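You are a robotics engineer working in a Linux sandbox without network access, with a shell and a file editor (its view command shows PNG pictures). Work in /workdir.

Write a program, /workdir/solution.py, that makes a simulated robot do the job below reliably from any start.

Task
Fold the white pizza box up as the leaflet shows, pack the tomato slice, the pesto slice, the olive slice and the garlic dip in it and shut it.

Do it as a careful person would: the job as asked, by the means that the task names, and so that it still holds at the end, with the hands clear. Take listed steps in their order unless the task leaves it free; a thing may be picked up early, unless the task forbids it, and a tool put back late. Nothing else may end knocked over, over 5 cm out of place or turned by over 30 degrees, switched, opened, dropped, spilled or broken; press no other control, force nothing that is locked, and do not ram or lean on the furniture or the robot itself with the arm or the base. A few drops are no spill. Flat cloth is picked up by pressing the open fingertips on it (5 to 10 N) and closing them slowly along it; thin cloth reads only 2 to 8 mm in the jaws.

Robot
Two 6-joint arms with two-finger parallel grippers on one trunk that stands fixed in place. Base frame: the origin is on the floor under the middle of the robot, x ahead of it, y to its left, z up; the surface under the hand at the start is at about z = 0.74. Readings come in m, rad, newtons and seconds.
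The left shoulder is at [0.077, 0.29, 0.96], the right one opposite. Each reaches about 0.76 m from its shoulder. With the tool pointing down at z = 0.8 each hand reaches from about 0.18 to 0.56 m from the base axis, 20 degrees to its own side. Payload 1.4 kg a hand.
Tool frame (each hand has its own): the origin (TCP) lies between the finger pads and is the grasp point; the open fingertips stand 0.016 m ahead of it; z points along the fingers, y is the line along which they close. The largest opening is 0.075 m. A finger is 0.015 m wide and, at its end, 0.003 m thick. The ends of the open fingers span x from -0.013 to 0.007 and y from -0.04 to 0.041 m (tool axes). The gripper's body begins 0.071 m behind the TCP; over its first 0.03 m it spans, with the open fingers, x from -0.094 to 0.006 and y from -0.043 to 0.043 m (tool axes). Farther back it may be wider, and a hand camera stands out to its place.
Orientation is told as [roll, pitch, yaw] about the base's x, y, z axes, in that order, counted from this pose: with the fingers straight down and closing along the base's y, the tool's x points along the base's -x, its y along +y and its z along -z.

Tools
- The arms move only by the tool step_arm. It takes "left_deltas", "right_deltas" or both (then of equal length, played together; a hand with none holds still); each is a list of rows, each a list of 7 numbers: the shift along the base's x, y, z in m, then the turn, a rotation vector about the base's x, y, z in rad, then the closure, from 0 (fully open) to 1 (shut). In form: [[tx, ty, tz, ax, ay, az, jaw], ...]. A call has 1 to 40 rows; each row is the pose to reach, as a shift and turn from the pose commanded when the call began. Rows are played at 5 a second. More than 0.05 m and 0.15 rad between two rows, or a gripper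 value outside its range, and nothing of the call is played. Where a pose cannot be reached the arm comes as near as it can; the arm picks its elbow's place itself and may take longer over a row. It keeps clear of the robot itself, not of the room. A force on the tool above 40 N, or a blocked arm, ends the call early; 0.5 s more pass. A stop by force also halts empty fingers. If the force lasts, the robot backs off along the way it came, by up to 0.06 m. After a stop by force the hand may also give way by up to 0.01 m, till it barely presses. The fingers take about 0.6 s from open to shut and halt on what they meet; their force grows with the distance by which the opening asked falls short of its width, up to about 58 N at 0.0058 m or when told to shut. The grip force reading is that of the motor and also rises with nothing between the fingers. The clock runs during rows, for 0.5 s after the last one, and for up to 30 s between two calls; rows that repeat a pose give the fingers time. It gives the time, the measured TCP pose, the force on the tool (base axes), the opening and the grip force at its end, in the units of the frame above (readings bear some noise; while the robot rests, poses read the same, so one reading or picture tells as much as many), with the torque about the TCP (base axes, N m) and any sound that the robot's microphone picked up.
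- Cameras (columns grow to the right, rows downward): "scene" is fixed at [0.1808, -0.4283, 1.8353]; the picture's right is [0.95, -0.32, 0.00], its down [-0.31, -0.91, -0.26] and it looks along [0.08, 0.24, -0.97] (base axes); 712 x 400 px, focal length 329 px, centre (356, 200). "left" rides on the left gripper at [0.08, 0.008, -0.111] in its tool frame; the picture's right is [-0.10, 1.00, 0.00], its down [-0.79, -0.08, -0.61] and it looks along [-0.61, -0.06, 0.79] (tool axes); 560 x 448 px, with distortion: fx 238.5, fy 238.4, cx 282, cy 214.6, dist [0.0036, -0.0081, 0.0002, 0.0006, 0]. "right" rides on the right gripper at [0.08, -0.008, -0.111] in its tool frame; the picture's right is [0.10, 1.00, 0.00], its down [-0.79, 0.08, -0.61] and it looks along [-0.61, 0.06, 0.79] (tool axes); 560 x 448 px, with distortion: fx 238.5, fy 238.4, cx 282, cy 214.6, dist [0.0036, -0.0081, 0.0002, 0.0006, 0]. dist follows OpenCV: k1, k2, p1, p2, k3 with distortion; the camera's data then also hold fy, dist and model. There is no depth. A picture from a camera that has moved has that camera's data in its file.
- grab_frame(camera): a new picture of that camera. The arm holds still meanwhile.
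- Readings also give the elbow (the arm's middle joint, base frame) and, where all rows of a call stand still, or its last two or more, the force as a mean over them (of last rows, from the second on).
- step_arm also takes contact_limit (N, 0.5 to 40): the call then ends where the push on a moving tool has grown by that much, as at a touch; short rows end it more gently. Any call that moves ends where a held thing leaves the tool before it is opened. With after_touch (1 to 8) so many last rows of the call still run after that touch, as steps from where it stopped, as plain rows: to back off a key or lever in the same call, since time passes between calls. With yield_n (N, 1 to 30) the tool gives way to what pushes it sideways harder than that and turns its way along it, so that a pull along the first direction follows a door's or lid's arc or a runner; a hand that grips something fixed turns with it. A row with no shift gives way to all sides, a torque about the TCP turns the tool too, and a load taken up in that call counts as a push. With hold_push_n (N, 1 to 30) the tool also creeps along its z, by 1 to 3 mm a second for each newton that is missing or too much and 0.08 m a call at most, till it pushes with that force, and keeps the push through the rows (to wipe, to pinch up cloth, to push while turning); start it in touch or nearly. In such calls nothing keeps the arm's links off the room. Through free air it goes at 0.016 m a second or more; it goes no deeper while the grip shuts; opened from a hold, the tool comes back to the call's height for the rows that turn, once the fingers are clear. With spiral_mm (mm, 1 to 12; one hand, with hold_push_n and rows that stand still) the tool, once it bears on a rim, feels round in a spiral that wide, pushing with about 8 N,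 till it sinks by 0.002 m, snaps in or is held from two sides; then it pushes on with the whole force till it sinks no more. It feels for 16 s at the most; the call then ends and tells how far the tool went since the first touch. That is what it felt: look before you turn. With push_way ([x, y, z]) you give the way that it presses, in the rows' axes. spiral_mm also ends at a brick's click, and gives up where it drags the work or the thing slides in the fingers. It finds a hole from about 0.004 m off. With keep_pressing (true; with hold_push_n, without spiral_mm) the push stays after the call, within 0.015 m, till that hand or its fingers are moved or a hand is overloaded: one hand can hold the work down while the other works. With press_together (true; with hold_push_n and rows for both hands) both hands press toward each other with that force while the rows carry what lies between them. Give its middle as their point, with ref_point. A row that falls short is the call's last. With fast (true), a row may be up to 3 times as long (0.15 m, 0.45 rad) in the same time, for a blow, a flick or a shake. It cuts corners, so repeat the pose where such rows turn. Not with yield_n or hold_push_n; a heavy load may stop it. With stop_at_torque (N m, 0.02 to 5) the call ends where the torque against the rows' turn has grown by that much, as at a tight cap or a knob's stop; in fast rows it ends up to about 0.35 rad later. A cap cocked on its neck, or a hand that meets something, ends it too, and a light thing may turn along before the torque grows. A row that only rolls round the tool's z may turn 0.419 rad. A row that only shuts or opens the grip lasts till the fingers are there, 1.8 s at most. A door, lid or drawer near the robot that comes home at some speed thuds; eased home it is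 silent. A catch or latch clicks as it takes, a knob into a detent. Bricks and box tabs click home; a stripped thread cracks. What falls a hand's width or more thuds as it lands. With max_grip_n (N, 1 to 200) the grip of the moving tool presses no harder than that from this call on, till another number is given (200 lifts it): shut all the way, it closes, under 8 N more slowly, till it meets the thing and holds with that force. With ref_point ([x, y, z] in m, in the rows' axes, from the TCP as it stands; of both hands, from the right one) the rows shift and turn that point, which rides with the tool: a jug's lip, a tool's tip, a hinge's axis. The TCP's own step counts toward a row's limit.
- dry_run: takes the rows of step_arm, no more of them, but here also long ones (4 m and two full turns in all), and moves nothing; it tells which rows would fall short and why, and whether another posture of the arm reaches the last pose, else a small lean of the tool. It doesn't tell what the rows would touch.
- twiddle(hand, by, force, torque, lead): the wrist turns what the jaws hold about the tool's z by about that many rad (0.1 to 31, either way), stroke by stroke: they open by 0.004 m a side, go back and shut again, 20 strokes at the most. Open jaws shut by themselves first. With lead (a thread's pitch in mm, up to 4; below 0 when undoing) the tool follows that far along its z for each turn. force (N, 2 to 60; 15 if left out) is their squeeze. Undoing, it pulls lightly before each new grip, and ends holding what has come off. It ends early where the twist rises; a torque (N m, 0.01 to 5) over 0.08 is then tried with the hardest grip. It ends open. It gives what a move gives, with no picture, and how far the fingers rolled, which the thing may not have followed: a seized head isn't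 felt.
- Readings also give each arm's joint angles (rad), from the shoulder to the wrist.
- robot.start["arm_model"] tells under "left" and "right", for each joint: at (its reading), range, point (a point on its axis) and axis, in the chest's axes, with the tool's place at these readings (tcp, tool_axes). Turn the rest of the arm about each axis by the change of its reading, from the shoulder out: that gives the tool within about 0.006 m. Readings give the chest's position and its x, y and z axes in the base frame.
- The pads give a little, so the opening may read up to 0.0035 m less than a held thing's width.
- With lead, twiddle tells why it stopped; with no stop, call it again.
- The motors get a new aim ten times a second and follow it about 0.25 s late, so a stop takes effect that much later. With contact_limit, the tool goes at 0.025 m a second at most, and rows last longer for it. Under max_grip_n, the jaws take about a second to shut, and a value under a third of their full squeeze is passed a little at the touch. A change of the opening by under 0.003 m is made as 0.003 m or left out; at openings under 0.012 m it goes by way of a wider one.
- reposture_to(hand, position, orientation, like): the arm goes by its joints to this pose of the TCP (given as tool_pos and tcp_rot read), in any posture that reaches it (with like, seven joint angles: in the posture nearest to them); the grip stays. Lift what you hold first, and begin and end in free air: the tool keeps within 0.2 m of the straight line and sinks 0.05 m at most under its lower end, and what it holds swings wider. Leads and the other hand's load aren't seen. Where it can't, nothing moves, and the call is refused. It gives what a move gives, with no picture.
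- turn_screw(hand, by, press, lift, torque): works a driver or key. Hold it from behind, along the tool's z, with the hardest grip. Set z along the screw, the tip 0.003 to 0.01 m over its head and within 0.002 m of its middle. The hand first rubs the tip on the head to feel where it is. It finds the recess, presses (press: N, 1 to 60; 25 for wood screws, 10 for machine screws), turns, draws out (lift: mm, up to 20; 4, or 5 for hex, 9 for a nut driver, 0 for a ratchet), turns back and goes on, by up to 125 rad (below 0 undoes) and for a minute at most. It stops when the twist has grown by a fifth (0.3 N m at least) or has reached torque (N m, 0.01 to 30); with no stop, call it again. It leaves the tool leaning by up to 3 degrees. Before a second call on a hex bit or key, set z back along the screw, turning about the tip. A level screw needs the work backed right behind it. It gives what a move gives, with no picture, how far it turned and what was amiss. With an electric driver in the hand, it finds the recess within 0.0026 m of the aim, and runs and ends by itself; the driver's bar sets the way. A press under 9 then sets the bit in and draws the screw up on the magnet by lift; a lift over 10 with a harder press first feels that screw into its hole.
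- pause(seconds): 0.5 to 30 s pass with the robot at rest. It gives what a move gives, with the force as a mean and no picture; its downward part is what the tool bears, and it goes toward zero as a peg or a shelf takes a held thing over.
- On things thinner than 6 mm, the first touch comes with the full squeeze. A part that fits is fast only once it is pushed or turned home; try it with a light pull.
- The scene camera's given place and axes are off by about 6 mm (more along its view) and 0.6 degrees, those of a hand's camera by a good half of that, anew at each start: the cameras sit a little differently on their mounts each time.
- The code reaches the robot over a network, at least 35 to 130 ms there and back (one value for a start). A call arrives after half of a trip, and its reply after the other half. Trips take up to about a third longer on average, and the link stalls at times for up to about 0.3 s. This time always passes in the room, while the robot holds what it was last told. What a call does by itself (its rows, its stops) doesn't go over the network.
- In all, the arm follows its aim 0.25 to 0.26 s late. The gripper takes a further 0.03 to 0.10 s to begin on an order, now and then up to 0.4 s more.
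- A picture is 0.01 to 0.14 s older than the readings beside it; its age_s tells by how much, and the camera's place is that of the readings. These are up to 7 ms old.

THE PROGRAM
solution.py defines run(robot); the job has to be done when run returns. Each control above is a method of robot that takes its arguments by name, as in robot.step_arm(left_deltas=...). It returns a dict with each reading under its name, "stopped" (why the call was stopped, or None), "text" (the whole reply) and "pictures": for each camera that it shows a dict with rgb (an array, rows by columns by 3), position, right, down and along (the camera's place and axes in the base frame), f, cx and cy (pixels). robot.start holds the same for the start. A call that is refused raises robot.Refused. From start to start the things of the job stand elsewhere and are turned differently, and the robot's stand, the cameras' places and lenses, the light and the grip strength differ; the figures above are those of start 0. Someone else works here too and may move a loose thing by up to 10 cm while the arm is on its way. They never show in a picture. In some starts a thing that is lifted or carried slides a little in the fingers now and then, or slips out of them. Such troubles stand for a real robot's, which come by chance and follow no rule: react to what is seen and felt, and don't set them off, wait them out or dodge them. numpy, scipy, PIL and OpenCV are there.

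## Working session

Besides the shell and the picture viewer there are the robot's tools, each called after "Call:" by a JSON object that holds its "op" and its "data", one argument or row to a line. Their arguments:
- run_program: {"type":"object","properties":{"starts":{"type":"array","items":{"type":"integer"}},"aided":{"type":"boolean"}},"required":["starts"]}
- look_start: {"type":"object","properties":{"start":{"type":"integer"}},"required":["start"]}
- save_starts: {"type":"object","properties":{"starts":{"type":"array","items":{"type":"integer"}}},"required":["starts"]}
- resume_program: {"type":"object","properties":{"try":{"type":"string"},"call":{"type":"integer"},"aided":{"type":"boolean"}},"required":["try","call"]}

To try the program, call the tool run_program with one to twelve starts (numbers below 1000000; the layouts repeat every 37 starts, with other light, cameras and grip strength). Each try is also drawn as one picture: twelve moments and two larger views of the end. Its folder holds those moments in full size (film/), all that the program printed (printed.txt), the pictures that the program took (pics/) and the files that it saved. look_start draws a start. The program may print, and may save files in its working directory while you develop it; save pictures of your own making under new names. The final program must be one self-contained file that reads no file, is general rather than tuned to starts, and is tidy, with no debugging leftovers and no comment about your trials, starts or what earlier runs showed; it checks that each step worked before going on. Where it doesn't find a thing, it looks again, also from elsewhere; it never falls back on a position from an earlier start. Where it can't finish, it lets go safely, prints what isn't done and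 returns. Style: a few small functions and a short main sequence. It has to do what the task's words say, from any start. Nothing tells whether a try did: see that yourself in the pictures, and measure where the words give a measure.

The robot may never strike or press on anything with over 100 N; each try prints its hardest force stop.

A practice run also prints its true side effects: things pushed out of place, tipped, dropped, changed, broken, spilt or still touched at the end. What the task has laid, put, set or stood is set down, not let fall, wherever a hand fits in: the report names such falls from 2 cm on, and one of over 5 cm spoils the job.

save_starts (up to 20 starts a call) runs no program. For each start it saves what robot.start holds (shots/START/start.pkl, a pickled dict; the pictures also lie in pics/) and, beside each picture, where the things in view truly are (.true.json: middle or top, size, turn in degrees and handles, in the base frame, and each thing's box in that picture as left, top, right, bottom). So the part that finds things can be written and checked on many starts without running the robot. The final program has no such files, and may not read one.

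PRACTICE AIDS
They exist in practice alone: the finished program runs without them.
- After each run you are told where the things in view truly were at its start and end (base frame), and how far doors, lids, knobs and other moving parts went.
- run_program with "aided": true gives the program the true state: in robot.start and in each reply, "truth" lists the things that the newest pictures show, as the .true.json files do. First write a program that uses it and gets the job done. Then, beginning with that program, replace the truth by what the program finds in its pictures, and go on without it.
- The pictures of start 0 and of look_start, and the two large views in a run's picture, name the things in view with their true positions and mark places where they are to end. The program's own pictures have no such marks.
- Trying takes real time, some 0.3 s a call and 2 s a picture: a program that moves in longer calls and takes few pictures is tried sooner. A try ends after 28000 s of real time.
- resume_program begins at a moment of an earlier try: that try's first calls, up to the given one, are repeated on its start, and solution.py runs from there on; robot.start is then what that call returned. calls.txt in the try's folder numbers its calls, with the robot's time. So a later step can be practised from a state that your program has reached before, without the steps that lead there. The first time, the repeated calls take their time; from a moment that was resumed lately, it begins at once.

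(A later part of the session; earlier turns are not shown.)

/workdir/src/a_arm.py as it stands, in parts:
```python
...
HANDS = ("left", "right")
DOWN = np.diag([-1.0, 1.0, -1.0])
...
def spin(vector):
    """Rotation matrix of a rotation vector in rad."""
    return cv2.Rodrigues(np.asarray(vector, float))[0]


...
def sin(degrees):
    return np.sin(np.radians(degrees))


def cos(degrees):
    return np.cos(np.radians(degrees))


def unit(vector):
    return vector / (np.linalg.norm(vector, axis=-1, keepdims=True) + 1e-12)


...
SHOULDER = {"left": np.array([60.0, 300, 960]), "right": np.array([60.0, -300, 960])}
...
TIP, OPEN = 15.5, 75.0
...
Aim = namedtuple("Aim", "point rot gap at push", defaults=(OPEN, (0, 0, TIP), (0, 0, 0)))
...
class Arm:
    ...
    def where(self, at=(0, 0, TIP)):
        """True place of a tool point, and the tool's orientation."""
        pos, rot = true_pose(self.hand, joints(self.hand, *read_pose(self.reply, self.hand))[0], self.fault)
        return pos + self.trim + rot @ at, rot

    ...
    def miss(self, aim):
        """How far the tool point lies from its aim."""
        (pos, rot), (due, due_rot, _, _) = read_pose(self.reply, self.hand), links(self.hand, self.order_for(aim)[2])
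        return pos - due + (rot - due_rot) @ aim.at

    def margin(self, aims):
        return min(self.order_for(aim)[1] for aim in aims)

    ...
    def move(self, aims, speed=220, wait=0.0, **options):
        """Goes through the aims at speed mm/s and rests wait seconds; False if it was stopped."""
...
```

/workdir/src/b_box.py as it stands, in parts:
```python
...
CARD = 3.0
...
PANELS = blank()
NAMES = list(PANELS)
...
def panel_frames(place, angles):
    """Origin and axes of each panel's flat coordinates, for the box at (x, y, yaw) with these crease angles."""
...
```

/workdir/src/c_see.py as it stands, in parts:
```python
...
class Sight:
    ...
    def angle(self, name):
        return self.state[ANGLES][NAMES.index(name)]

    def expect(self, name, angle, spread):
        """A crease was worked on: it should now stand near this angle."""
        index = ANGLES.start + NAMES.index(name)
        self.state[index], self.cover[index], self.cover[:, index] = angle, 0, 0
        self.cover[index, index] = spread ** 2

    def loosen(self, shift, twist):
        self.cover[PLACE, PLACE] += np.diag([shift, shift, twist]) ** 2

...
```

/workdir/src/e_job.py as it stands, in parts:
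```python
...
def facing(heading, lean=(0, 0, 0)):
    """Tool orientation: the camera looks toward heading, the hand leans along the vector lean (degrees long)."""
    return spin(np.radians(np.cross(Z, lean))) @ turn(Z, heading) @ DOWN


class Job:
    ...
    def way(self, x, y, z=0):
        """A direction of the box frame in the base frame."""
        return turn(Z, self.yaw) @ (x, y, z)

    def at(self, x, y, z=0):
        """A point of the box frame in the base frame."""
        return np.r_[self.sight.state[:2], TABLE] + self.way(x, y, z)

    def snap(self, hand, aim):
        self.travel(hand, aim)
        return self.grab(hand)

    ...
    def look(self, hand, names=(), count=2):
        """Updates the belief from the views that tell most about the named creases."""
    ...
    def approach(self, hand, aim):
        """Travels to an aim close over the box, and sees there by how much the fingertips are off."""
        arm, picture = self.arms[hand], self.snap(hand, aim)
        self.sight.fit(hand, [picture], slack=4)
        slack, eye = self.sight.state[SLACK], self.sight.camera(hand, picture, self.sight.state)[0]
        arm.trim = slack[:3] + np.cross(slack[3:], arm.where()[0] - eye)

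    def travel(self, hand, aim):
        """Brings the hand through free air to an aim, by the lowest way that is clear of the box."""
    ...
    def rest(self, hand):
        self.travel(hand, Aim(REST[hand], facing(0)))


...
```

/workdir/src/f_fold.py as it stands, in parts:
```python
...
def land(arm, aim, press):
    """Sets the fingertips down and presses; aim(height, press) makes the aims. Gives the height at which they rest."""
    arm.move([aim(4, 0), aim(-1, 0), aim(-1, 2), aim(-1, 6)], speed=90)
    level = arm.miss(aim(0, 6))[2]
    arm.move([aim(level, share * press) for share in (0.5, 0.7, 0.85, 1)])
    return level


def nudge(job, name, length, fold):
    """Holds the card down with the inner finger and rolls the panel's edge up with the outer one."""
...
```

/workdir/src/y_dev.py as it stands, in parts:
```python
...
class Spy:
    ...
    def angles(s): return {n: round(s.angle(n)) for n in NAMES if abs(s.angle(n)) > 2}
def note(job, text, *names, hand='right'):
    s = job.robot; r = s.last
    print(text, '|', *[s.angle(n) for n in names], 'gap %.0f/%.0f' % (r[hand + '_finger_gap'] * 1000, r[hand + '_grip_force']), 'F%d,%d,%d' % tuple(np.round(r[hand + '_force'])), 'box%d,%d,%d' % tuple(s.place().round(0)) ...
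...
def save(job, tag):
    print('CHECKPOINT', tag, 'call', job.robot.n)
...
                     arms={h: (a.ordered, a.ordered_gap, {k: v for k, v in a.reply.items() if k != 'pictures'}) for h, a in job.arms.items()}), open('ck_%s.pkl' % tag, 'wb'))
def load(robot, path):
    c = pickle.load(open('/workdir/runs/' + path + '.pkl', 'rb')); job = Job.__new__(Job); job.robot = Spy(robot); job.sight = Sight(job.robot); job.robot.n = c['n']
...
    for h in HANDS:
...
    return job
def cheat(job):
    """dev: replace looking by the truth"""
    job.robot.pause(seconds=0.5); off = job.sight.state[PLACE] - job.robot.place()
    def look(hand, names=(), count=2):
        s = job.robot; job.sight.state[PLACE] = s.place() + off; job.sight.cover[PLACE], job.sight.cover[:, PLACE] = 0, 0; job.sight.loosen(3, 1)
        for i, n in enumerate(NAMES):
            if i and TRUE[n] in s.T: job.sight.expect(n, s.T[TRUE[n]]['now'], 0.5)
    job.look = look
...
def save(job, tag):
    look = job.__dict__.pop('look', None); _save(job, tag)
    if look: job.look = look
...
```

```bash
cd /workdir; cat src/f_fold.py src/y_dev.py x1.py x2.py mk.sh p.sh
```

```text
# ---------------------------------------------------------------- creasing a panel that lies on the table

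def pinch_gap(anchor, length, fold, lean):
    """Opening at which the outer finger touches a panel's edge, with the inner fingertip `anchor` inside the crease."""
    return (anchor - 2) * cos(lean) + length * cos(fold - lean) + 1.5 * sin(fold - lean) - 1.5


def pinch_aims(name, grasp, place):
    """Gives a function that makes the aims of a pinch across a crease of the box at this place."""
    along, sense, tilt = grasp
    out = turn(Z, place[2]) @ [*PANELS[name].out, 0]
    crease = np.cross(Z, out)
    point = [*place[:2], TABLE + CARD] + turn(Z, place[2]) @ [*PANELS[name].hinge, 0] + crease * along
    upright = turn(out, tilt) @ np.array([sense * crease, sense * out, -Z]).T

    def aim(anchor, lean, gap, height=0.0, press=0.0, squeeze=0.0):
        return Aim(point - out * anchor + Z * height, turn(crease, -lean) @ upright, max(0, gap - squeeze),
                   (-6 * np.sign(upright[2, 0].round(2)), -sense * (gap / 2 + 2), TIP), -press * (Z + out * 0.25 * (squeeze > 0)))
    return aim


def best_pinch(job, name, path, goal=None):
    """The pinch that best keeps the poses path(aim) in reach and clear of the box; the last one is taken at goal."""
    def rate(grasp):
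        aims = path(pinch_aims(name, grasp, job.place))
        last = path(pinch_aims(name, grasp, job.place if goal is None else goal))[-1]
        return job.arms["right"].margin(aims[:-1] + [last]), job.room(aims[1:], (name, "inner wall"))

    def cost(grasp):
        margin, room = rate(grasp)
        return abs(grasp[2]) / 300 + abs(grasp[0]) / 1000 - min(margin, 0.2) - min(room, 6) / 20 + 10 * (margin < 0.03)

    spots = (-25, 0, 20) if "wing" in name else (-50, -25, 0, 25, 50)
    grasp = min(((along, sense, tilt) for along in spots for sense in (1, -1) for tilt in range(-30, 31, 10)), key=cost)
    print(*grasp, *np.round(rate(grasp), 2), end=' ')
    return grasp


def land(arm, aim, press):
    """Sets the fingertips down and presses; aim(height, press) makes the aims. Gives the height at which they rest."""
    arm.move([aim(4, 0), aim(-1, 0), aim(-1, 2), aim(-1, 6)], speed=90)
    level = arm.miss(aim(0, 6))[2]
    arm.move([aim(level, share * press) for share in (0.5, 0.7, 0.85, 1)])
    return level


def nudge(job, name, length, fold):
    """Holds the card down with the inner finger and rolls the panel's edge up with the outer one."""
    arm = job.arms["right"]
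    anchor, rise = min(24, 71 - length * cos(fold)), length * sin(fold)
    start, roll, press = (-3, 29, 20) if fold < 3 else (0, 40, 19) if fold < 18 else (0, 40, 17)
    grasp = best_pinch(job, name, lambda aim: [aim(anchor, 0, OPEN, 80), aim(anchor, start, OPEN, 0, press),
                                               aim(anchor, roll, 55, 0, press)])
    job.approach("right", pinch_aims(name, grasp, job.place)(anchor, start, OPEN, rise + 20))
    aim = pinch_aims(name, grasp, job.place)
    level = land(arm, lambda height, push: aim(anchor, start, OPEN, height, push), press)
    gap = pinch_gap(anchor, length, fold, start)
    arm.move([aim(anchor, start, 71, level, press)] + [aim(anchor, start, gap, level, press, 5)] * 3, max_grip_n=9)
    note(job, f'{name} a={anchor:.0f} level {level:.1f} due {gap:.0f}', name)
    inside, path = anchor + arm.gap - gap, []
    for lean in np.arange(start + 4, roll + 0.1, 4):
        top = lean + np.degrees(np.arcsin(min(1, (inside * sin(lean) + rise) / length)))
        path.append(aim(anchor, lean, pinch_gap(inside, length, top, lean), level, press, 2 + 2.5 * lean / roll))
    held = arm.move(path, wait=5 * (fold >= 3), max_grip_n=25)
    note(job, f'      top {top:.0f}/{path[-1].gap:.0f} miss {arm.miss(path[-1]).round(0)}', name)
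    if held:
        arm.move([aim(anchor, lean, gap, level, push) for lean, gap, push in
                  np.linspace((roll, arm.gap + 3, press), (roll / 2, arm.gap + 12, 6), 5)])
    point, rot = arm.where()
    arm.move([Aim(point + 5 * Z, rot, min(OPEN, arm.gap + 8)), Aim(point + 25 * Z, rot), aim(anchor, 0, OPEN, 65)])
    return 0.7 * top - 14


def overbend(job, name, length, fold, bend, goal):
    """Shuts the jaws on a panel that stands partly up, slides the box to goal and holds the panel bent past upright."""
    arm, wide = job.arms["right"], max(30, length * cos(fold) + 20)

    def clamp(aim, lean, gap=0, out=0):
        held = aim(-1.5, lean, gap, -1.5 - 5.5 * max(0, 1 - lean / 30))
        return held._replace(at=(held.at[0], 0, held.at[2] + 9 + out))

    grasp = best_pinch(job, name, lambda aim: [aim(10, 0, wide, 80), aim(10, 0, wide, 2), clamp(aim, bend - 89)], goal)
    job.approach("right", pinch_aims(name, grasp, job.place)(10, 0, OPEN, 65))
    aim = pinch_aims(name, grasp, job.place)
    arm.move([aim(10, 0, wide + 10, 30), aim(10, 0, wide, 2)], speed=120)
    arm.move([aim(np.clip(gap - wide + 10, 1, 10), 0, gap, 2) for gap in np.arange(wide, 0, -4)]
             + [aim(1, 0, CARD, 2, 0, CARD)] * 3, max_grip_n=35)
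    note(job, '  shut', name)
    if arm.gap > 8:
        arm.move([aim(10, 0, wide, 4)] * 2 + [aim(10, 0, wide, 60)], speed=100)
        return fold
    arm.move([clamp(pinch_aims(name, grasp, place), 0) for place in np.linspace(job.place, goal, 5)], speed=100)
    job.sight.state[PLACE], aim = goal, pinch_aims(name, grasp, goal)
    arm.move([clamp(aim, lean) for lean in np.linspace(0, bend - 89, 10)], wait=9)
    note(job, f'      bent miss {arm.miss(clamp(aim, bend - 89)).round(0)}', name)
    back = 0.6 * bend - 90
    arm.move([clamp(aim, lean) for lean in np.linspace(bend - 89, back, 8)] + [clamp(aim, back, 30)] * 3 + [clamp(aim, 0, 30, 65)])
    return 0.6 * bend


def crease(job, name, length, bend, goal):
    for _ in range(12):
        fold = job.sight.angle(name)
        if fold > 0.6 * bend - 7:
            return
        if fold < 41:
            due = nudge(job, name, length, fold)
        else:
            due = overbend(job, name, length, fold, bend, np.array(goal, float))
            for ear in NAMES:
                if PANELS[ear].parent == name and "ear" in ear:
                    job.sight.expect(ear, -4, 3.5)
        job.sight.expect(name, due, 12)
        job.sight.loosen(10, 3)
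        job.look("right", [name])
        note(job, f'   -> {job.sight.angle(name):.0f}', name)
    raise Failed(f"the {name} does not stay up")


def drag(job, goal, hand="right"):
    arm = job.arms[hand]
    for _ in range(5):
        place = job.place
        far = np.hypot(*(goal - place)[:2])
        if far < 15:
            return
        step = np.r_[(goal - place)[:2], np.clip((goal - place)[2], -far / 10, far / 10)]

        def aim(share, height, press=0, grasp=None):
            x, y, yaw = place + share * step
            pull = np.r_[step[:2] / far * 0.35 * (0 < share), -1]
            return Aim(np.array([x, y, TABLE + CARD + height]) + turn(Z, yaw) @ (-30, -40, 0), facing(yaw), push=press * pull)
        job.travel(hand, aim(0, 40))
        level = land(arm, lambda height, press: aim(0, height, press), 14)
        arm.move([aim(s, level, 14) for s in np.linspace(0.01, 1, 6)], speed=60, wait=0.2)
        note(job, f'drag level {level:.1f} miss {arm.miss(aim(1, level, 14))}')
        arm.move([aim(1, 2), aim(1, 20)], speed=60)
        job.sight.state[PLACE] = place + step
        job.sight.loosen(15, 4)
        job.look(hand)


import pickle, os
np.set_printoptions(precision=1, suppress=True, linewidth=170)
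TRUE = {n: n.replace('far', 'left').replace('near', 'right').replace('wing', 'lid wing').replace('flap', 'lid flap') for n in NAMES}
class Spy:
    def __init__(s, robot): s.r, s.start, s.Refused, s.T, s.n, s.last = robot, robot.start, robot.Refused, {}, 0, robot.start; s.upd(robot.start)
    def upd(s, r):
        s.T.update({t['name'].replace('white pizza box ', ''): t for t in r.get('truth') or []})
        s.fresh = {t['name'].replace('white pizza box ', '') for t in r.get('truth') or []}
        if 'left_tool_pos' in r: s.last = r
    def __getattr__(s, k):
        def call(**kw):
            r = getattr(s.r, k)(**kw); s.n += 1; s.upd(r)
            extra = [l[:170] for l in r['text'].split('\n') if k != 'grab_frame' and not l.startswith(('left_', 'right_', 'chest', 'time', 'stopped', 'stops so far')) and 'allow a turn' not in l and l.strip()]
            if r.get('stopped') or extra: print('   !', s.n, (r.get('stopped') or '').split(';')[0].split('(the read')[0][:100], *extra)
            return r
        return call
    def place(s):
        b = s.T.get('white pizza box')
        return np.array([b['centre'][0] * 1000, b['centre'][1] * 1000, b['yaw'] % 360 - 180]) if b else np.zeros(3)
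    def angle(s, n): return s.T[TRUE[n]]['now'] if TRUE[n] in s.fresh and n != 'floor' else np.nan
    def angles(s): return {n: round(s.angle(n)) for n in NAMES if abs(s.angle(n)) > 2}
def note(job, text, *names, hand='right'):
    s = job.robot; r = s.last
    print(text, '|', *[s.angle(n) for n in names], 'gap %.0f/%.0f' % (r[hand + '_finger_gap'] * 1000, r[hand + '_grip_force']), 'F%d,%d,%d' % tuple(np.round(r[hand + '_force'])), 'box%d,%d,%d' % tuple(s.place().round(0)), s.T.get('white pizza box', {}).get('tilt') or '')
_fit = Sight.fit
FITS = []
def fit(self, name, picture, **kw):
    before = (self.state.copy(), self.cover.copy()); n, m = _fit(self, name, picture, **kw); s = self.robot
    true = np.array([s.angle(k) for k in NAMES]); err = self.state[ANGLES] - true
    FITS.append((name, picture, before, self.mount, s.place(), true)); pickle.dump(FITS[-1], open('fit_%03d.pkl' % s.n, 'wb'))
    if not QUIET[0] or np.nanmax(np.r_[0, abs(err)]) > 6: print('   see', s.n, name, len(n), m.sum(), 'err', self.state[PLACE] - s.place(), {k: (round(t), round(e)) for k, t, e in zip(NAMES, true.tolist(), err.tolist()) if abs(e) > 3})
    return n, m
Sight.fit = fit
QUIET = [True]
def save(job, tag):
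    print('CHECKPOINT', tag, 'call', job.robot.n)
    pickle.dump(dict(state=job.sight.state, cover=job.sight.cover, mount=job.sight.mount, lens=job.sight.lens, n=job.robot.n, extra={k: v for k, v in job.__dict__.items() if k not in ('robot', 'sight', 'arms')},
                     arms={h: (a.ordered, a.ordered_gap, {k: v for k, v in a.reply.items() if k != 'pictures'}) for h, a in job.arms.items()}), open('ck_%s.pkl' % tag, 'wb'))
def load(robot, path):
    c = pickle.load(open('/workdir/runs/' + path + '.pkl', 'rb')); job = Job.__new__(Job); job.robot = Spy(robot); job.sight = Sight(job.robot); job.robot.n = c['n']
    job.sight.state[:], job.sight.cover, job.sight.mount = c['state'], c['cover'], c['mount']; job.sight.lens = c['lens']; job.arms = {}; job.__dict__.update(c['extra'])
    for h in HANDS:
        a = job.arms[h] = Arm.__new__(Arm); a.trim = np.zeros(3); a.robot, a.hand, a.fault = job.robot, h, job.sight.state[FAULT[h]]; a.ordered, a.ordered_gap, a.reply = c['arms'][h]
    return job
def cheat(job):
    """dev: replace looking by the truth"""
    job.robot.pause(seconds=0.5); off = job.sight.state[PLACE] - job.robot.place()
    def look(hand, names=(), count=2):
        s = job.robot; job.sight.state[PLACE] = s.place() + off; job.sight.cover[PLACE], job.sight.cover[:, PLACE] = 0, 0; job.sight.loosen(3, 1)
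        for i, n in enumerate(NAMES):
            if i and TRUE[n] in s.T: job.sight.expect(n, s.T[TRUE[n]]['now'], 0.5)
    job.look = look
_save = save
def save(job, tag):
    look = job.__dict__.pop('look', None); _save(job, tag)
    if look: job.look = look
def seen_tips(job, hand='right'):
    """dev: fingertips in the box frame, by the model and by the camera"""
    import copy
    arm = job.arms[hand]; p = job.grab(hand); S = Sight(None); S.mount = job.sight.mount; S.state[:] = job.sight.state; S.cover = np.eye(66) * 1e-10
    for i in range(15): S.cover[3 + i, 3 + i] = job.sight.cover[3 + i, 3 + i]
    shot = dict(p, clear=S.clear_view(hand, p), smooth=cv2.GaussianBlur(p["rgb"].astype(np.float32), (0, 0), 0.7))
    S.state[SLACK] = 0; S.cover[SLACK, SLACK] = np.diag([8] * 3 + [0.03] * 3) ** 2
    st, cov, n, m = S.settle(hand, shot, S.state, (30, 20, 12, 8, 5, 3, 2))
    eye, axes = S.camera(hand, p, st); off, fac = S.mount[hand]; e = st[MOUNT[hand]]
    rot = axes @ fac.T @ spin(-e[3:]); pos = eye - rot @ (off + e[:3]); g = arm.gap
    loc = lambda t: turn(Z, -job.yaw) @ (t - job.at(0, 0))
    ats = [np.array((0, s * (g / 2 + 1.5), TIP)) for s in (1, -1)]
    return ' model %s %s seen-model %s %s n %d/%d' % (*[loc(arm.where(a)[0]) for a in ats], *[loc(pos + rot @ a) - loc(arm.where(a)[0]) for a in ats], m.sum(), len(n))
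def run(robot):
    job=Job(Spy(robot)); calibrate(job); drag(job,np.array([375,-150,-5.])); save(job,'drag')
    crease(job,'far side',53.5,146); crease(job,'near side',53.5,146); save(job,'sides')
    for k in range(3):
        a,b=job.sight.angle('wall top'),job.sight.angle('inner wall')
        e=7*np.array([cos(a),sin(a)])+50.5*np.array([cos(a+b),sin(a+b)]); fold=np.degrees(np.arctan2(e[1],e[0]))
        aim,due=nudge(job,'wall top',np.hypot(*e),fold)
        job.sight.expect('wall top',due*.7,10); job.sight.expect('inner wall',due*.3,10); job.sight.loosen(10,3); job.look('right',['inner wall'])
        print(job.robot.angles(), job.sight.state[ANGLES][:4]); save(job,'inner%d'%k)
def run(robot):
    job=load(robot,'031_start8/ck_drag'); cheat(job)
    for n in ('far side','near side'):
        crease(job,n,53.5,146,(365,-150,-8))
    save(job,'sides')
#!/bin/bash
cat /workdir/src/[a-w]_*.py /workdir/src/y_dev.py /workdir/$1 > /workdir/solution.py && python3 -m py_compile /workdir/solution.py
#!/bin/bash
# head of the last run's prints (the reply shows the last ~2300 characters)
f=$(ls -d /workdir/runs/* | tail -1)/printed.txt; head -c -2200 $f | cut -c1-170 | head -${1:-40}
```

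```bash
cd /workdir; ls runs | tail -12; ls runs/038_start8 | head -30; cat t7.py ov.py; cat shots/8/pics/*scene*.true.json | head -150
```

```text
027_start3
028_start3
029_start3
030_start3
031_start8
032_start8
033_start8
034_start8
035_start8
036_start8
037_start8
038_start8
calls.txt
ck_sides.pkl
film
film.png
fit_076.pkl
fit_084.pkl
fit_092.pkl
fit_100.pkl
fit_108.pkl
fit_116.pkl
fit_124.pkl
fit_132.pkl
fit_140.pkl
fit_148.pkl
pics
printed.txt
solution.py
import glob,pickle
exec(''.join(open(f).read() for f in sorted(glob.glob('src/[a-w]_*.py'))))
def fake(place,**ang):
    job=Job.__new__(Job); job.sight=Sight(None); job.arms={}
    for h in HANDS:
        a=job.arms[h]=Arm.__new__(Arm); a.hand,a.fault,a.trim=h,job.sight.state[FAULT[h]],np.zeros(3)
    job.sight.state[PLACE]=place
    for k,v in ang.items(): job.sight.state[3+NAMES.index(k.replace('_',' '))]=v
    return job
if __name__=='__main__':
  for name,lean in (('near side',57),('far side',57),('near wing',40),('far wing',40),('flap',40),('wall top',44)):
    print(name)
    for yaw in (-15,0,15):
      row=''
      for y in (-100,-160,-220):
        for x in (345,365,385,405):
            job=fake((x,y,yaw)); best=-9
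            for along in ((-25,0,20) if 'wing' in name else (-50,0,50)):
                for sense in (1,-1):
                    for tilt in range(-30,31,15):
                        aim=pinch_aims(job,name,(along,sense,tilt)); a=[aim(0,0,30,0),aim(0,lean,3,0)]
                        m=job.arms['right'].margin(a)
                        if m>best and job.room([aim(0,0,30,40),aim(0,lean,3,20)],NAMES)>5: best=m
            row+='%5.2f '%max(best,-1)
        row+='| '
      print('%4d'%yaw,row)
import sys,pickle,glob
exec(''.join(open(f).read() for f in sorted(glob.glob('src/[a-d]_*.py'))))
np.set_printoptions(precision=1,suppress=True,linewidth=170)
def refit(f,draw=True):
    name,ps,before,mount,place,true=pickle.load(open(f,'rb'))[:6]; S=Sight(None); S.state[:],S.cover=before[0],before[1].copy(); S.mount=mount
    ims=[cv2.resize(p['rgb'][...,::-1],None,fx=1.25,fy=1.25) for p in ps]
    fine=[]; _s=S.settle
    def settle(name,shot,state,reaches,ignored=()):
        r=_s(name,shot,state,reaches,ignored)
        if reaches[0]<10: fine.append((shot,)+r)
        return r
    S.settle=settle; n,m=S.fit(name,ps,4 if len(ps)==1 else 1.2); print("slack",S.state[SLACK][:3],S.state[SLACK][3:]*57.3)
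    for im,(shot,state,_,nn,mm) in zip(ims,fine[-len(ps):]):
        k,_,px,_,_,_=S.edges(shot,*S.camera(name,shot,state),state); met=set(nn[mm])
        for i,q in zip(k,px): cv2.circle(im,tuple(np.int32((q+.5)*1.25)),1,(0,255,0) if i in met else (0,0,255),-1)
    err=S.state[ANGLES]-true; sd=np.sqrt(np.diag(S.cover)[ANGLES])
    return ims,(f[-20:],len(n),m.sum(),S.state[PLACE]-place,{k:(round(t),round(e),round(s,1)) for k,t,e,s in zip(NAMES,true.tolist(),err.tolist(),sd.tolist()) if abs(e)>3})
if __name__=='__main__':
    ims=[]
    for k in sys.argv[2:]:
        im,o=refit(glob.glob(f'runs/{sys.argv[1]}*/fit_{int(k):03d}.pkl')[0]); print(*o); ims+=[cv2.resize(i,(700,560)) for i in im]
    while len(ims)%2: ims.append(ims[0]*0)
    cv2.imwrite('v/a.png',np.vstack([np.hstack(ims[i:i+2]) for i in range(0,len(ims),2)]))
{"time_s": 0.0, "things": [{"name": "white pizza box", "centre": [0.399, -0.154, 0.741], "size": [0.183, 0.193, 0.003], "yaw": -171.0, "tilt": 0, "foot_top_z": [0.74, 0.743], "box": [316, 179, 421, 254]}, {"name": "tomato slice", "centre": [0.366, 0.359, 0.749], "size": [0.05, 0.115, 0.018], "yaw": 42.0, "tilt": 0, "foot_top_z": [0.74, 0.758], "box": [284, 100, 315, 119]}, {"name": "white pizza box inside", "top": [0.399, -0.156, 0.743], "size": [0.156, 0.156], "yaw": -171.0}, {"name": "pesto slice", "centre": [0.314, 0.171, 0.749], "size": [0.05, 0.115, 0.018], "yaw": 22.0, "tilt": 0, "foot_top_z": [0.74, 0.758], "box": [283, 131, 319, 158]}, {"name": "olive slice", "centre": [0.558, 0.223, 0.749], "size": [0.05, 0.115, 0.018], "yaw": 63.0, "tilt": 0, "foot_top_z": [0.74, 0.758], "box": [354, 114, 391, 128]}, {"name": "garlic dip", "centre": [0.426, 0.245, 0.751], "size": [0.051, 0.051, 0.022], "yaw": -50.0, "tilt": 0, "foot_top_z": [0.74, 0.762]}, {"name":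 "white pizza box right front ear", "centre": [0.263, -0.052, 0.741], "handles": [[0.264, -0.029, 0.741]], "moves": "turns", "axis": [0.99, 0.16, 0.0], "pivot": [0.267, -0.081, 0.741], "now": -0.0, "shut_open": [90.0, 0.0], "box": [292, 189, 316, 208]}, {"name": "white pizza box front wall", "centre": [0.38, -0.032, 0.741], "moves": "turns", "axis": [0.99, 0.16, 0.0], "pivot": [0.384, -0.059, 0.741], "now": -0.0, "shut_open": [90.0, 0.0], "box": [308, 168, 379, 201]}, {"name": "white pizza box wall top", "centre": [0.375, -0.003, 0.741], "moves": "turns", "axis": [0.99, 0.16, 0.0], "pivot": [0.376, -0.007, 0.741], "now": -0.0, "shut_open": [90.0, 0.0], "box": [308, 167, 368, 188]}, {"name": "white pizza box right side", "centre": [0.282, -0.173, 0.741], "moves": "turns", "axis": [-0.16, 0.99, 0.0], "pivot": [0.309, -0.169, 0.741], "now": 0.0, "shut_open": [90.0, 0.0], "box": [298, 202, 352, 262]}, {"name": "white pizza box inner wall", "centre": [0.371, 0.026, 0.741], "handles": [[0.368, 0.044, 0.741]], "moves": "turns", "axis": [0.99, 0.16, 0.0], "pivot": [0.375, 0.0, 0.741], "now": -0.0, "shut_open": [90.0, 0.0], "box": [301, 157, 367, 187]}, {"name": "white pizza box left front ear", "centre": [0.497, -0.015, 0.741], "handles": [[0.483, 0.006, 0.741]], "moves": "turns", "axis": [0.99, 0.16, 0.0], "pivot": [0.502, -0.044, 0.741], "now": -0.0, "shut_open": [90.0, 0.0], "box": [370, 163, 396, 179]}, {"name": "white pizza box left side", "centre": [0.516, -0.136, 0.741], "moves": "turns", "axis": [0.16, -0.99, 0.0], "pivot": [0.489, -0.14, 0.741], "now": 0.0, "shut_open": [90.0, 0.0], "box": [381, 174, 439, 225]}, {"name": "white pizza box right back ear", "centre": [0.302, -0.294, 0.741], "handles": [[0.309, -0.315, 0.741]], "moves": "turns", "axis": [-0.99, -0.16, 0.0],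 "pivot": [0.296, -0.265, 0.741], "now": 0.0, "shut_open": [90.0, 0.0], "box": [332, 253, 364, 280]}, {"name": "white pizza box back wall", "centre": [0.418, -0.276, 0.741], "moves": "turns", "axis": [-0.99, -0.16, 0.0], "pivot": [0.414, -0.25, 0.741], "now": -0.0, "shut_open": [90.0, 0.0], "box": [353, 225, 435, 271]}, {"name": "white pizza box left back ear", "centre": [0.535, -0.257, 0.741], "handles": [[0.528, -0.281, 0.741]], "moves": "turns", "axis": [-0.99, -0.16, 0.0], "pivot": [0.531, -0.228, 0.741], "now": 0.0, "shut_open": [90.0, 0.0], "box": [423, 217, 450, 241]}]}
```

View /workdir/start0/pics/000_scene.png

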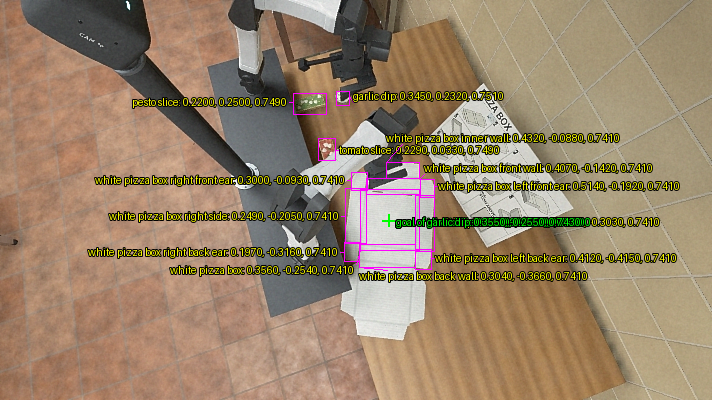

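```bash
cd /workdir; python3 - <<'E'
import re
s=open('src/e_job.py').read()
s=s.replace('''    def snap(self, hand, aim):''','''    def panel(self, name, angles={}):
        """Origin and axes of a panel's flat coordinates, were these creases at these angles."""
        origins, frames = panel_frames(self.place, [angles.get(other, self.sight.angle(other)) for other in NAMES])
        return origins[NAMES.index(name)], frames[NAMES.index(name)]

    def snap(self, hand, aim):''')
open('src/e_job.py','w').write(s)
E
cat > src/g_two.py <<'E'


# ---------------------------------------------------------------- one hand holds the box, the other folds

SHUT_TIP = np.array([(x, s * y, z) for xs, y, z in (((-6, 6), 3, TIP), ((-20, 6), 7, 0)) for x in xs for s in (1, -1)])


def other(hand):
    return HANDS[hand == "left"]


def side_of(hand):
    return 1 if hand == "left" else -1


def reachable(job, hand, target, rots, path):
    """The first of the orientations, leant toward the shoulder as need be, that keeps path(rot) well in reach."""
    inward = unit((SHOULDER[hand] - target) * (1, 1, 0))
    rots = [spin(np.radians(lean) * np.cross(Z, inward)) @ rot for lean in range(0, 41, 5) for rot in rots]
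    return max(rots, key=lambda rot: min(job.arms[hand].margin(path(rot)), 0.12))


def hold(job, hand, x, y, press=20):
    """Presses the box's floor onto the table with the shut fingertips, leaning away from the other hand."""
    spot = job.at(x, y, CARD)

    def aim(height, push, rot):
        return Aim(spot + height * Z, rot, 4, push=-push * Z)

    rot = reachable(job, hand, spot, [facing(job.yaw, job.way(0, 22 * side_of(hand)))], lambda rot: [aim(0, press, rot), aim(80, 0, rot)])
    job.travel(hand, aim(75, 0, rot))
    level = land(job.arms[hand], lambda height, push: aim(height, push, rot), press)
    note(job, f'hold level {level:.1f}', hand=hand)
    return [aim(level, press / 2, rot), aim(level + 3, 0, rot), aim(80, 0, rot)]


def fold_ear(job, hand, name, bend):
    """Sweeps an ear round its crease with the shut fingertips and holds it bent."""
    arm, fold = job.arms[hand], job.sight.angle(name)
    spot = np.sign([*PANELS[name].hinge, 0]) * (125, 93 + 42, 0) - CARD / 2 * Z

    def aim(rot, angle, push=0, height=0, gap=0):
        origin, frame = job.panel(name, {name: angle})
        normal = frame[:, 2]
        reach = ((SHUT_TIP - (0, 0, TIP)) @ rot.T @ normal).max()
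        return Aim(origin + frame @ spot - reach * normal + height * Z, rot, gap, push=push * normal)

    def path(rot):
        return ([aim(rot, fold - 14, height=35), aim(rot, fold - 14)]
                + [aim(rot, angle, 1.5) for angle in np.linspace(fold, bend, 16)])

    rot = reachable(job, hand, aim(DOWN, 0).point, [facing(job.yaw + side_of(hand) * heading, job.way(0, 10 * side_of(hand)))
                                                    for heading in (50, 40, 30)], path)
    job.approach(hand, aim(rot, fold - 14, height=45, gap=OPEN))
    arm.move(path(rot)[:1] * 3 + path(rot)[1:], speed=100, wait=9)
    note(job, f'{name} miss {arm.miss(path(rot)[-1])} trim {arm.trim}', name, PANELS[name].parent, hand=hand)
    arm.move([aim(rot, angle) for angle in np.linspace(bend, 75, 7)] + [aim(rot, 75, height=40)], speed=100)
    job.sight.expect(name, 0.6 * bend, 8)


def fold_ears(job, hand, end):
    names = [f"{side} {end} ear" for side in ("far", "near")]
    leave = hold(job, other(hand), 0, -50 * side_of(hand))
    for name in names:
        fold_ear(job, hand, name, 145)
    job.arms[other(hand)].move(leave)
    job.rest(other(hand))
    job.sight.loosen(4, 2)
    job.look(hand, names)
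E
cat > x2.py <<'E'
def run(robot):
    job=load(robot,'038_start8/ck_sides'); cheat(job)
    for k in range(2):
        a,b=job.sight.angle('wall top'),job.sight.angle('inner wall')
        e=7*np.array([cos(a),sin(a)])+50.5*np.array([cos(a+b),sin(a+b)]); fold=np.degrees(np.arctan2(e[1],e[0]))
        nudge(job,'wall top',np.hypot(*e),fold); job.look('right')
        print(job.robot.angles())
    save(job,'inner')
    fold_ears(job,'left','front'); print(job.robot.angles()); save(job,'ears')
E
./mk.sh x2.py; cat runs/038_start8/calls.txt | tail -3
```

```text
152 349.8 s step_arm
153 353.4 s step_arm
154 358.2 s step_arm
```

Call:
{"op": "resume_program", "data": {
  "try": "038_start8",
  "call": 154,
  "aided": true
}}

```text
start 8: the program ran to its end; ended at 454 s after 33 calls; force stops 2, the hardest at 40 N; side effects: none; picture: runs/039_start8/film.png
truly, at the start (base frame, m): white pizza box middle [0.399, -0.154, 0.741], turned -171.0 degrees; tomato slice middle [0.366, 0.359, 0.749], turned 42.0 degrees; white pizza box inside top [0.399, -0.156, 0.743], turned -171.0 degrees; pesto slice middle [0.314, 0.171, 0.749], turned 22.0 degrees; olive slice middle [0.558, 0.223, 0.749], turned 63.0 degrees; garlic dip middle [0.426, 0.245, 0.751], turned -50.0 degrees; white pizza box right front ear middle [0.263, -0.052, 0.741], turned to -0.0 degrees (shut 90.0, open 0.0); white pizza box front wall middle [0.38, -0.032, 0.741], turned to -0.0 degrees (shut 90.0, open 0.0); white pizza box wall top middle [0.375, -0.003, 0.741], turned to -0.0 degrees (shut 90.0, open 0.0); white pizza box right side middle [0.282, -0.173, 0.741], turned to 0.0 degrees (shut 90.0, open 0.0); white pizza box inner wall middle [0.371, 0.026,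 0.741], turned to -0.0 degrees (shut 90.0, open 0.0); white pizza box left front ear middle [0.497, -0.015, 0.741], turned to -0.0 degrees (shut 90.0, open 0.0); white pizza box left side middle [0.516, -0.136, 0.741], turned to 0.0 degrees (shut 90.0, open 0.0); white pizza box right back ear middle [0.302, -0.294, 0.741], turned to 0.0 degrees (shut 90.0, open 0.0); white pizza box back wall middle [0.418, -0.276, 0.741], turned to -0.0 degrees (shut 90.0, open 0.0); white pizza box left back ear middle [0.535, -0.257, 0.741], turned to 0.0 degrees (shut 90.0, open 0.0)
truly, at the end (base frame, m): white pizza box middle [0.357, -0.162, 0.741], turned 171.0 degrees; tomato slice middle [0.366, 0.359, 0.749], turned 42.0 degrees; white pizza box inside top [0.357, -0.163, 0.743], turned 171.0 degrees; pesto slice middle [0.314, 0.171, 0.749], turned 22.0 degrees; olive slice middle [0.558, 0.223, 0.749], turned 63.0 degrees; white pizza box right front ear middle [0.302, -0.055, 0.775], turned to 83.1 degrees (shut 90.0, open 0.0); white pizza box front wall middle [0.376, -0.04, 0.742], turned to 0.0 degrees (shut 90.0, open 0.0); white pizza box wall top middle [0.381, -0.01, 0.742], turned to 8.1 degrees (shut 90.0, open 0.0); white pizza box inner wall middle [0.385, 0.018, 0.751], turned to 9.8 degrees (shut 90.0, open 0.0); white pizza box right side middle [0.26, -0.146, 0.767], turned to 74.0 degrees (shut 90.0, open 0.0); white pizza box left front ear middle [0.44, -0.078, 0.774], turned to 86.6 degrees (shut 90.0, open 0.0); white pizza box left side middle [0.454, -0.176, 0.767], turned to 76.8 degrees (shut 90.0, open 0.0); white pizza box lid middle [0.321, -0.4, 0.742], turned to -0.1 degrees (shut 90.0, open 0.0); white pizza box right lid wing middle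 [0.213, -0.387, 0.742], turned to 0.3 degrees (shut 90.0, open 0.0); white pizza box right back ear middle [0.241, -0.267, 0.767], turned to -1.2 degrees (shut 90.0, open 0.0); white pizza box lid flap middle [0.303, -0.512, 0.742], turned to 0.8 degrees (shut 90.0, open 0.0)
truly, parts that move: white pizza box right front ear turns from 90 (shut) to 0 (open) degrees: -0 at the start, -11.3 to 140.2 on the way, 83.1 at the end; white pizza box front wall turns from 90 (shut) to 0 (open) degrees: -0 at the start, -0.2 to 0.5 on the way, 0 at the end; white pizza box wall top turns from 90 (shut) to 0 (open) degrees: -0 at the start, -0.1 to 23.7 on the way, 8.1 at the end; white pizza box right side turns from 90 (shut) to 0 (open) degrees: 0 at the start, 0 to 140.1 on the way, 74 at the end; white pizza box inner wall turns from 90 (shut) to 0 (open) degrees: -0 at the start, -0.1 to 26.4 on the way, 9.8 at the end; white pizza box left front ear turns from 90 (shut) to 0 (open) degrees: -0 at the start, -21.2 to 145.8 on the way, 86.6 at the end; white pizza box left side turns from 90 (shut) to 0 (open) degrees: 0 at the start, 0 to 143.8 on the way, 76.8 at the end; white pizza box right back ear turns from 90 (shut) to 0 (open) degrees: 0 at the start, -11.3 to 1.3 on the way, -1.2 at the end
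25 1 0 0.33 12.49 wall top a=14 level -0.3 due 67 | 0.8 gap 66/12 F2,4,20 box359,-156,-9 
      top 35/60 miss [ 3.  1. -3.] | 20.2 gap 61/4 F2,8,15 box358,-158,-9 
{'wall top': 3, 'far side': 85, 'far front ear': -9, 'far back ear': -9, 'near side': 83}
25 1 0 0.33 10.16 wall top a=14 level -1.9 due 68 | 4.2 gap 65/16 F1,5,19 box358,-158,-9 
      top 52/58 miss [ 2.  1. -1.] | 23.7 gap 58/4 F2,7,16 box358,-161,-9 
{'wall top': 8, 'inner wall': 10, 'far side': 85, 'far front ear': -9, 'far back ear': -9, 'near side': 83}
CHECKPOINT inner call 172
hold level 0.3 | gap 2/0 F-1,1,20 box357,-162,-9 
far front ear miss [ 3.7 -3.2  3. ] trim [ 0.4  0.9 -0.8] | 145.8 76.8 gap 0/40 F0,0,0 box357,-162,-9 
   see 182 left 130 100 err [8.  2.5 0.5] {'far side': (77, 8)}
near front ear miss [-3.1 -1.  -0.1] trim [-0.6  0.3 -1.5] | 140.2 74.0 gap 0/43 F0,0,0 box357,-162,-9 
{'wall top': 8, 'inner wall': 10, 'far side': 77, 'far front ear': 87, 'near side': 74, 'near front ear': 83}
CHECKPOINT ears call 187
```

```bash
cd /workdir; cat >> src/g_two.py <<'E'


def roll_front(job):
    """Lifts the front wall by its far end, rolls that over the ears and squeezes it home."""
    arm, kink = job.arms["left"], job.sight.angle("wall top") + job.sight.angle("inner wall")

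    def aim(tilt, wall, roll, radius, lean, push, spare):
        """The inner fingertip on the inner wall; the outer one stands off the front wall by spare."""
        origin, frame = job.panel("inner wall", {"front wall": wall, "wall top": roll / 2, "inner wall": roll / 2})
        point, forward = origin + frame @ (0, 156.5 + radius, -CARD / 2 - 1.5), job.way(0, 1)
        gap = np.clip(((job.at(0, 98 + 53 * cos(wall) + spare) - point) @ forward - 1.5) / cos(lean), 0, OPEN)
        rot = spin(np.radians(tilt) * -forward) @ facing(job.yaw, lean * forward)
        force = push * frame[:, 2]
        if spare <= 0:
            force = force * Z - 3 * forward
        return Aim(point, rot, gap, (0, -gap / 2 - 1.5, TIP), force)

    def path(tilt):
        keys = np.array([(8, kink + 5, 42, 50, 2, -30), (45, kink + 20, 38, 45, 4, -20), (90, kink + 35, 37, 30, 5, 10),
                         (90, 90, 37, 25, 7, 3), (90, 110, 37, 20, 8, 0), (90, 150, 38, 5, 8, 0), (90, 180, 40, 0, 0, -2)])
        return [aim(tilt, *key) for a, b in zip(keys, keys[1:]) for key in np.linspace(a, b, 6, endpoint=False)] + [aim(tilt, *keys[-1])]

    tilt = max(range(0, 31, 5), key=lambda tilt: min(arm.margin(path(tilt)), 0.12))
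    leave = hold(job, "right", 0, -30)
    first = path(tilt)[0]
    edge = 149.5 + 57.5 * cos(kink)
    job.approach("left", Aim(job.at(0, edge + 20, 75), first.rot))
    low = [Aim(job.at(0, edge + out, height), first.rot, 0) for out, height in ((20, 60), (20, 60), (20, 60), (14, 6), (-3, 5))]
    arm.move(low, speed=100)
    N = 'front wall', 'wall top', 'inner wall', 'far side', 'far front ear', 'near front ear'
    note(job, f'tilt {tilt} under', *N, hand='left')
    P = path(tilt)
    for i in range(0, 36, 6):
        arm.move(P[i + 1:i + 7], speed=70, max_grip_n=50)
        note(job, f'{i} gap {P[i + 6].gap:.0f} miss {arm.miss(P[i + 6]).round(0)}', *N, hand='left')
    arm.move([P[-1]._replace(gap=0, at=(0, -6.5, TIP))], wait=1)
    note(job, 'shut', *N, hand='left')
    point, rot = arm.where()
    arm.move([Aim(point, rot, 25)] * 3 + [Aim(point + 70 * Z, rot, 25)], speed=100)
    note(job, 'off', *N, hand='left')
    job.arms["right"].move(leave)
    job.rest("right")
E
cat > x2.py <<'E'
def run(robot):
    job=load(robot,'039_start8/ck_ears'); cheat(job)
    roll_front(job); print(job.robot.angles()); save(job,'front')
E
./mk.sh x2.py
```

```text
(no output)
```

Call:
{"op": "resume_program", "data": {
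  "try": "039_start8",
  "call": 187,
  "aided": true
}}

```text
start 8: the program crashed; ended at 486 s after 14 calls; force stops 0; side effects: slice box is still touched; slice box front is still touched; slice box inner is still touched; picture: runs/040_start8/film.png
truly, at the start (base frame, m): white pizza box middle [0.399, -0.154, 0.741], turned -171.0 degrees; tomato slice middle [0.366, 0.359, 0.749], turned 42.0 degrees; white pizza box inside top [0.399, -0.156, 0.743], turned -171.0 degrees; pesto slice middle [0.314, 0.171, 0.749], turned 22.0 degrees; olive slice middle [0.558, 0.223, 0.749], turned 63.0 degrees; garlic dip middle [0.426, 0.245, 0.751], turned -50.0 degrees; white pizza box right front ear middle [0.263, -0.052, 0.741], turned to -0.0 degrees (shut 90.0, open 0.0); white pizza box front wall middle [0.38, -0.032, 0.741], turned to -0.0 degrees (shut 90.0, open 0.0); white pizza box wall top middle [0.375, -0.003, 0.741], turned to -0.0 degrees (shut 90.0, open 0.0); white pizza box right side middle [0.282, -0.173, 0.741], turned to 0.0 degrees (shut 90.0, open 0.0); white pizza box inner wall middle [0.371, 0.026, 0.741], turned to -0.0 degrees (shut 90.0, open 0.0); white pizza box left front ear middle [0.497, -0.015, 0.741], turned to -0.0 degrees (shut 90.0, open 0.0); white pizza box left side middle [0.516, -0.136, 0.741], turned to 0.0 degrees (shut 90.0, open 0.0); white pizza box right back ear middle [0.302, -0.294, 0.741], turned to 0.0 degrees (shut 90.0, open 0.0); white pizza box back wall middle [0.418, -0.276, 0.741], turned to -0.0 degrees (shut 90.0, open 0.0); white pizza box left back ear middle [0.535, -0.257, 0.741], turned to 0.0 degrees (shut 90.0, open 0.0)
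truly, at the end (base frame, m): white pizza box middle [0.357, -0.162, 0.741], turned 171.0 degrees; tomato slice middle [0.366, 0.359, 0.749], turned 42.0 degrees; white pizza box inside top [0.357, -0.163, 0.743], turned 171.0 degrees; pesto slice middle [0.314, 0.171, 0.749], turned 22.0 degrees; olive slice middle [0.558, 0.223, 0.749], turned 63.0 degrees; garlic dip middle [0.426, 0.245, 0.751], turned -50.0 degrees; white pizza box wall top middle [0.372, -0.068, 0.798], turned to 22.6 degrees (shut 90.0, open 0.0); white pizza box inner wall middle [0.369, -0.086, 0.781], turned to 115.4 degrees (shut 90.0, open 0.0); white pizza box front wall middle [0.372, -0.066, 0.768], turned to 90.2 degrees (shut 90.0, open 0.0); white pizza box left front ear middle [0.436, -0.08, 0.771], turned to 90.4 degrees (shut 90.0, open 0.0); white pizza box right front ear middle [0.307, -0.06, 0.771], turned to 90.4 degrees (shut 90.0, open 0.0); white pizza box back wall middle [0.339, -0.284, 0.741], turned to 0.1 degrees (shut 90.0, open 0.0); white pizza box right side middle [0.264, -0.147, 0.768], turned to 84.4 degrees (shut 90.0, open 0.0); white pizza box left side middle [0.45, -0.176, 0.768], turned to 84.3 degrees (shut 90.0, open 0.0); white pizza box right back ear middle [0.245, -0.268, 0.768], turned to -1.1 degrees (shut 90.0, open 0.0); white pizza box left back ear middle [0.436, -0.298, 0.767], turned to -8.8 degrees (shut 90.0, open 0.0)
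truly, parts that move: white pizza box right front ear turns from 90 (shut) to 0 (open) degrees: -0 at the start, -1.2 to 140.2 on the way, 90.4 at the end; white pizza box front wall turns from 90 (shut) to 0 (open) degrees: -0 at the start, -0.2 to 93 on the way, 90.2 at the end; white pizza box wall top turns from 90 (shut) to 0 (open) degrees: -0 at the start, -0.1 to 24.7 on the way, 22.6 at the end; white pizza box right side turns from 90 (shut) to 0 (open) degrees: 0 at the start, 0 to 84.4 on the way, 84.4 at the end; white pizza box inner wall turns from 90 (shut) to 0 (open) degrees: -0 at the start, -0.1 to 115.4 on the way, 115.4 at the end; white pizza box left front ear turns from 90 (shut) to 0 (open) degrees: -0 at the start, -9 to 145.8 on the way, 90.4 at the end; white pizza box left side turns from 90 (shut) to 0 (open) degrees: 0 at the start, 0 to 85.2 on the way, 84.3 at the end; white pizza box right back ear turns from 90 (shut) to 0 (open) degrees: 0 at the start, -1.2 to 0 on the way, -1.1 at the end
hold level 0.6 | gap 4/0 F0,-2,23 box357,-162,-9 
tilt 0 under | 0.0 8.1 9.8 76.8 86.6 83.1 gap 0/44 F0,0,1 box357,-162,-9 
0 gap 0 miss [-1. -1.  1.] | 41.9 20.2 21.0 76.8 86.6 83.1 gap 0/44 F1,3,-1 box357,-162,-9 
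6 gap 47 miss [ 0. -3.  2.] | 91.9 21.7 23.0 76.8 96.9 97.7 gap 47/0 F-1,2,2 box357,-162,-9 
12 gap 50 miss [ 1. -4.  5.] | 93.0 24.7 51.3 77.1 102.7 102.7 gap 50/2 F0,1,8 box357,-162,-9 
18 gap 44 miss [-1. -4. 11.] | 92.6 18.1 69.1 78.1 101.7 101.7 gap 45/3 F3,6,19 box357,-162,-9 
24 gap 28 miss [-4. -6. 22.] | 91.9 5.0 89.6 79.1 98.5 98.5 gap 37/39 F4,9,29 box357,-162,-9 
30 gap 8 miss [ -5. -10.  26.] | 91.4 3.0 98.1 80.7 96.8 96.8 gap 33/33 F5,5,31 box357,-162,-9 
shut | 90.3 22.3 115.3 84.3 90.5 90.5 gap 18/39 F2,5,29 box357,-162,-9 
Traceback (most recent call last):
  File "solution.py", line 1041, in run
    roll_front(job); print(job.robot.angles()); save(job,'front')
    ~~~~~~~~~~^^^^^
  File "solution.py", line 964, in roll_front
    arm.move([Aim(point, rot, 25)] * 3 + [Aim(point + 70 * Z, rot, 25)], speed=100)
    ~~~~~~~~^^^^^^^^^^^^^^^^^^^^^^^^^^^^^^^^^^^^^^^^^^^^^^^^^^^^^^^^^^^^^^^^^^^^^^^
  File "solution.py", line 178, in move
    raise Failed(f"the {self.hand} arm does not reach {np.round(aim.point)}")
<run_path>.Failed: the left arm does not reach [375. -73. 848.]
```

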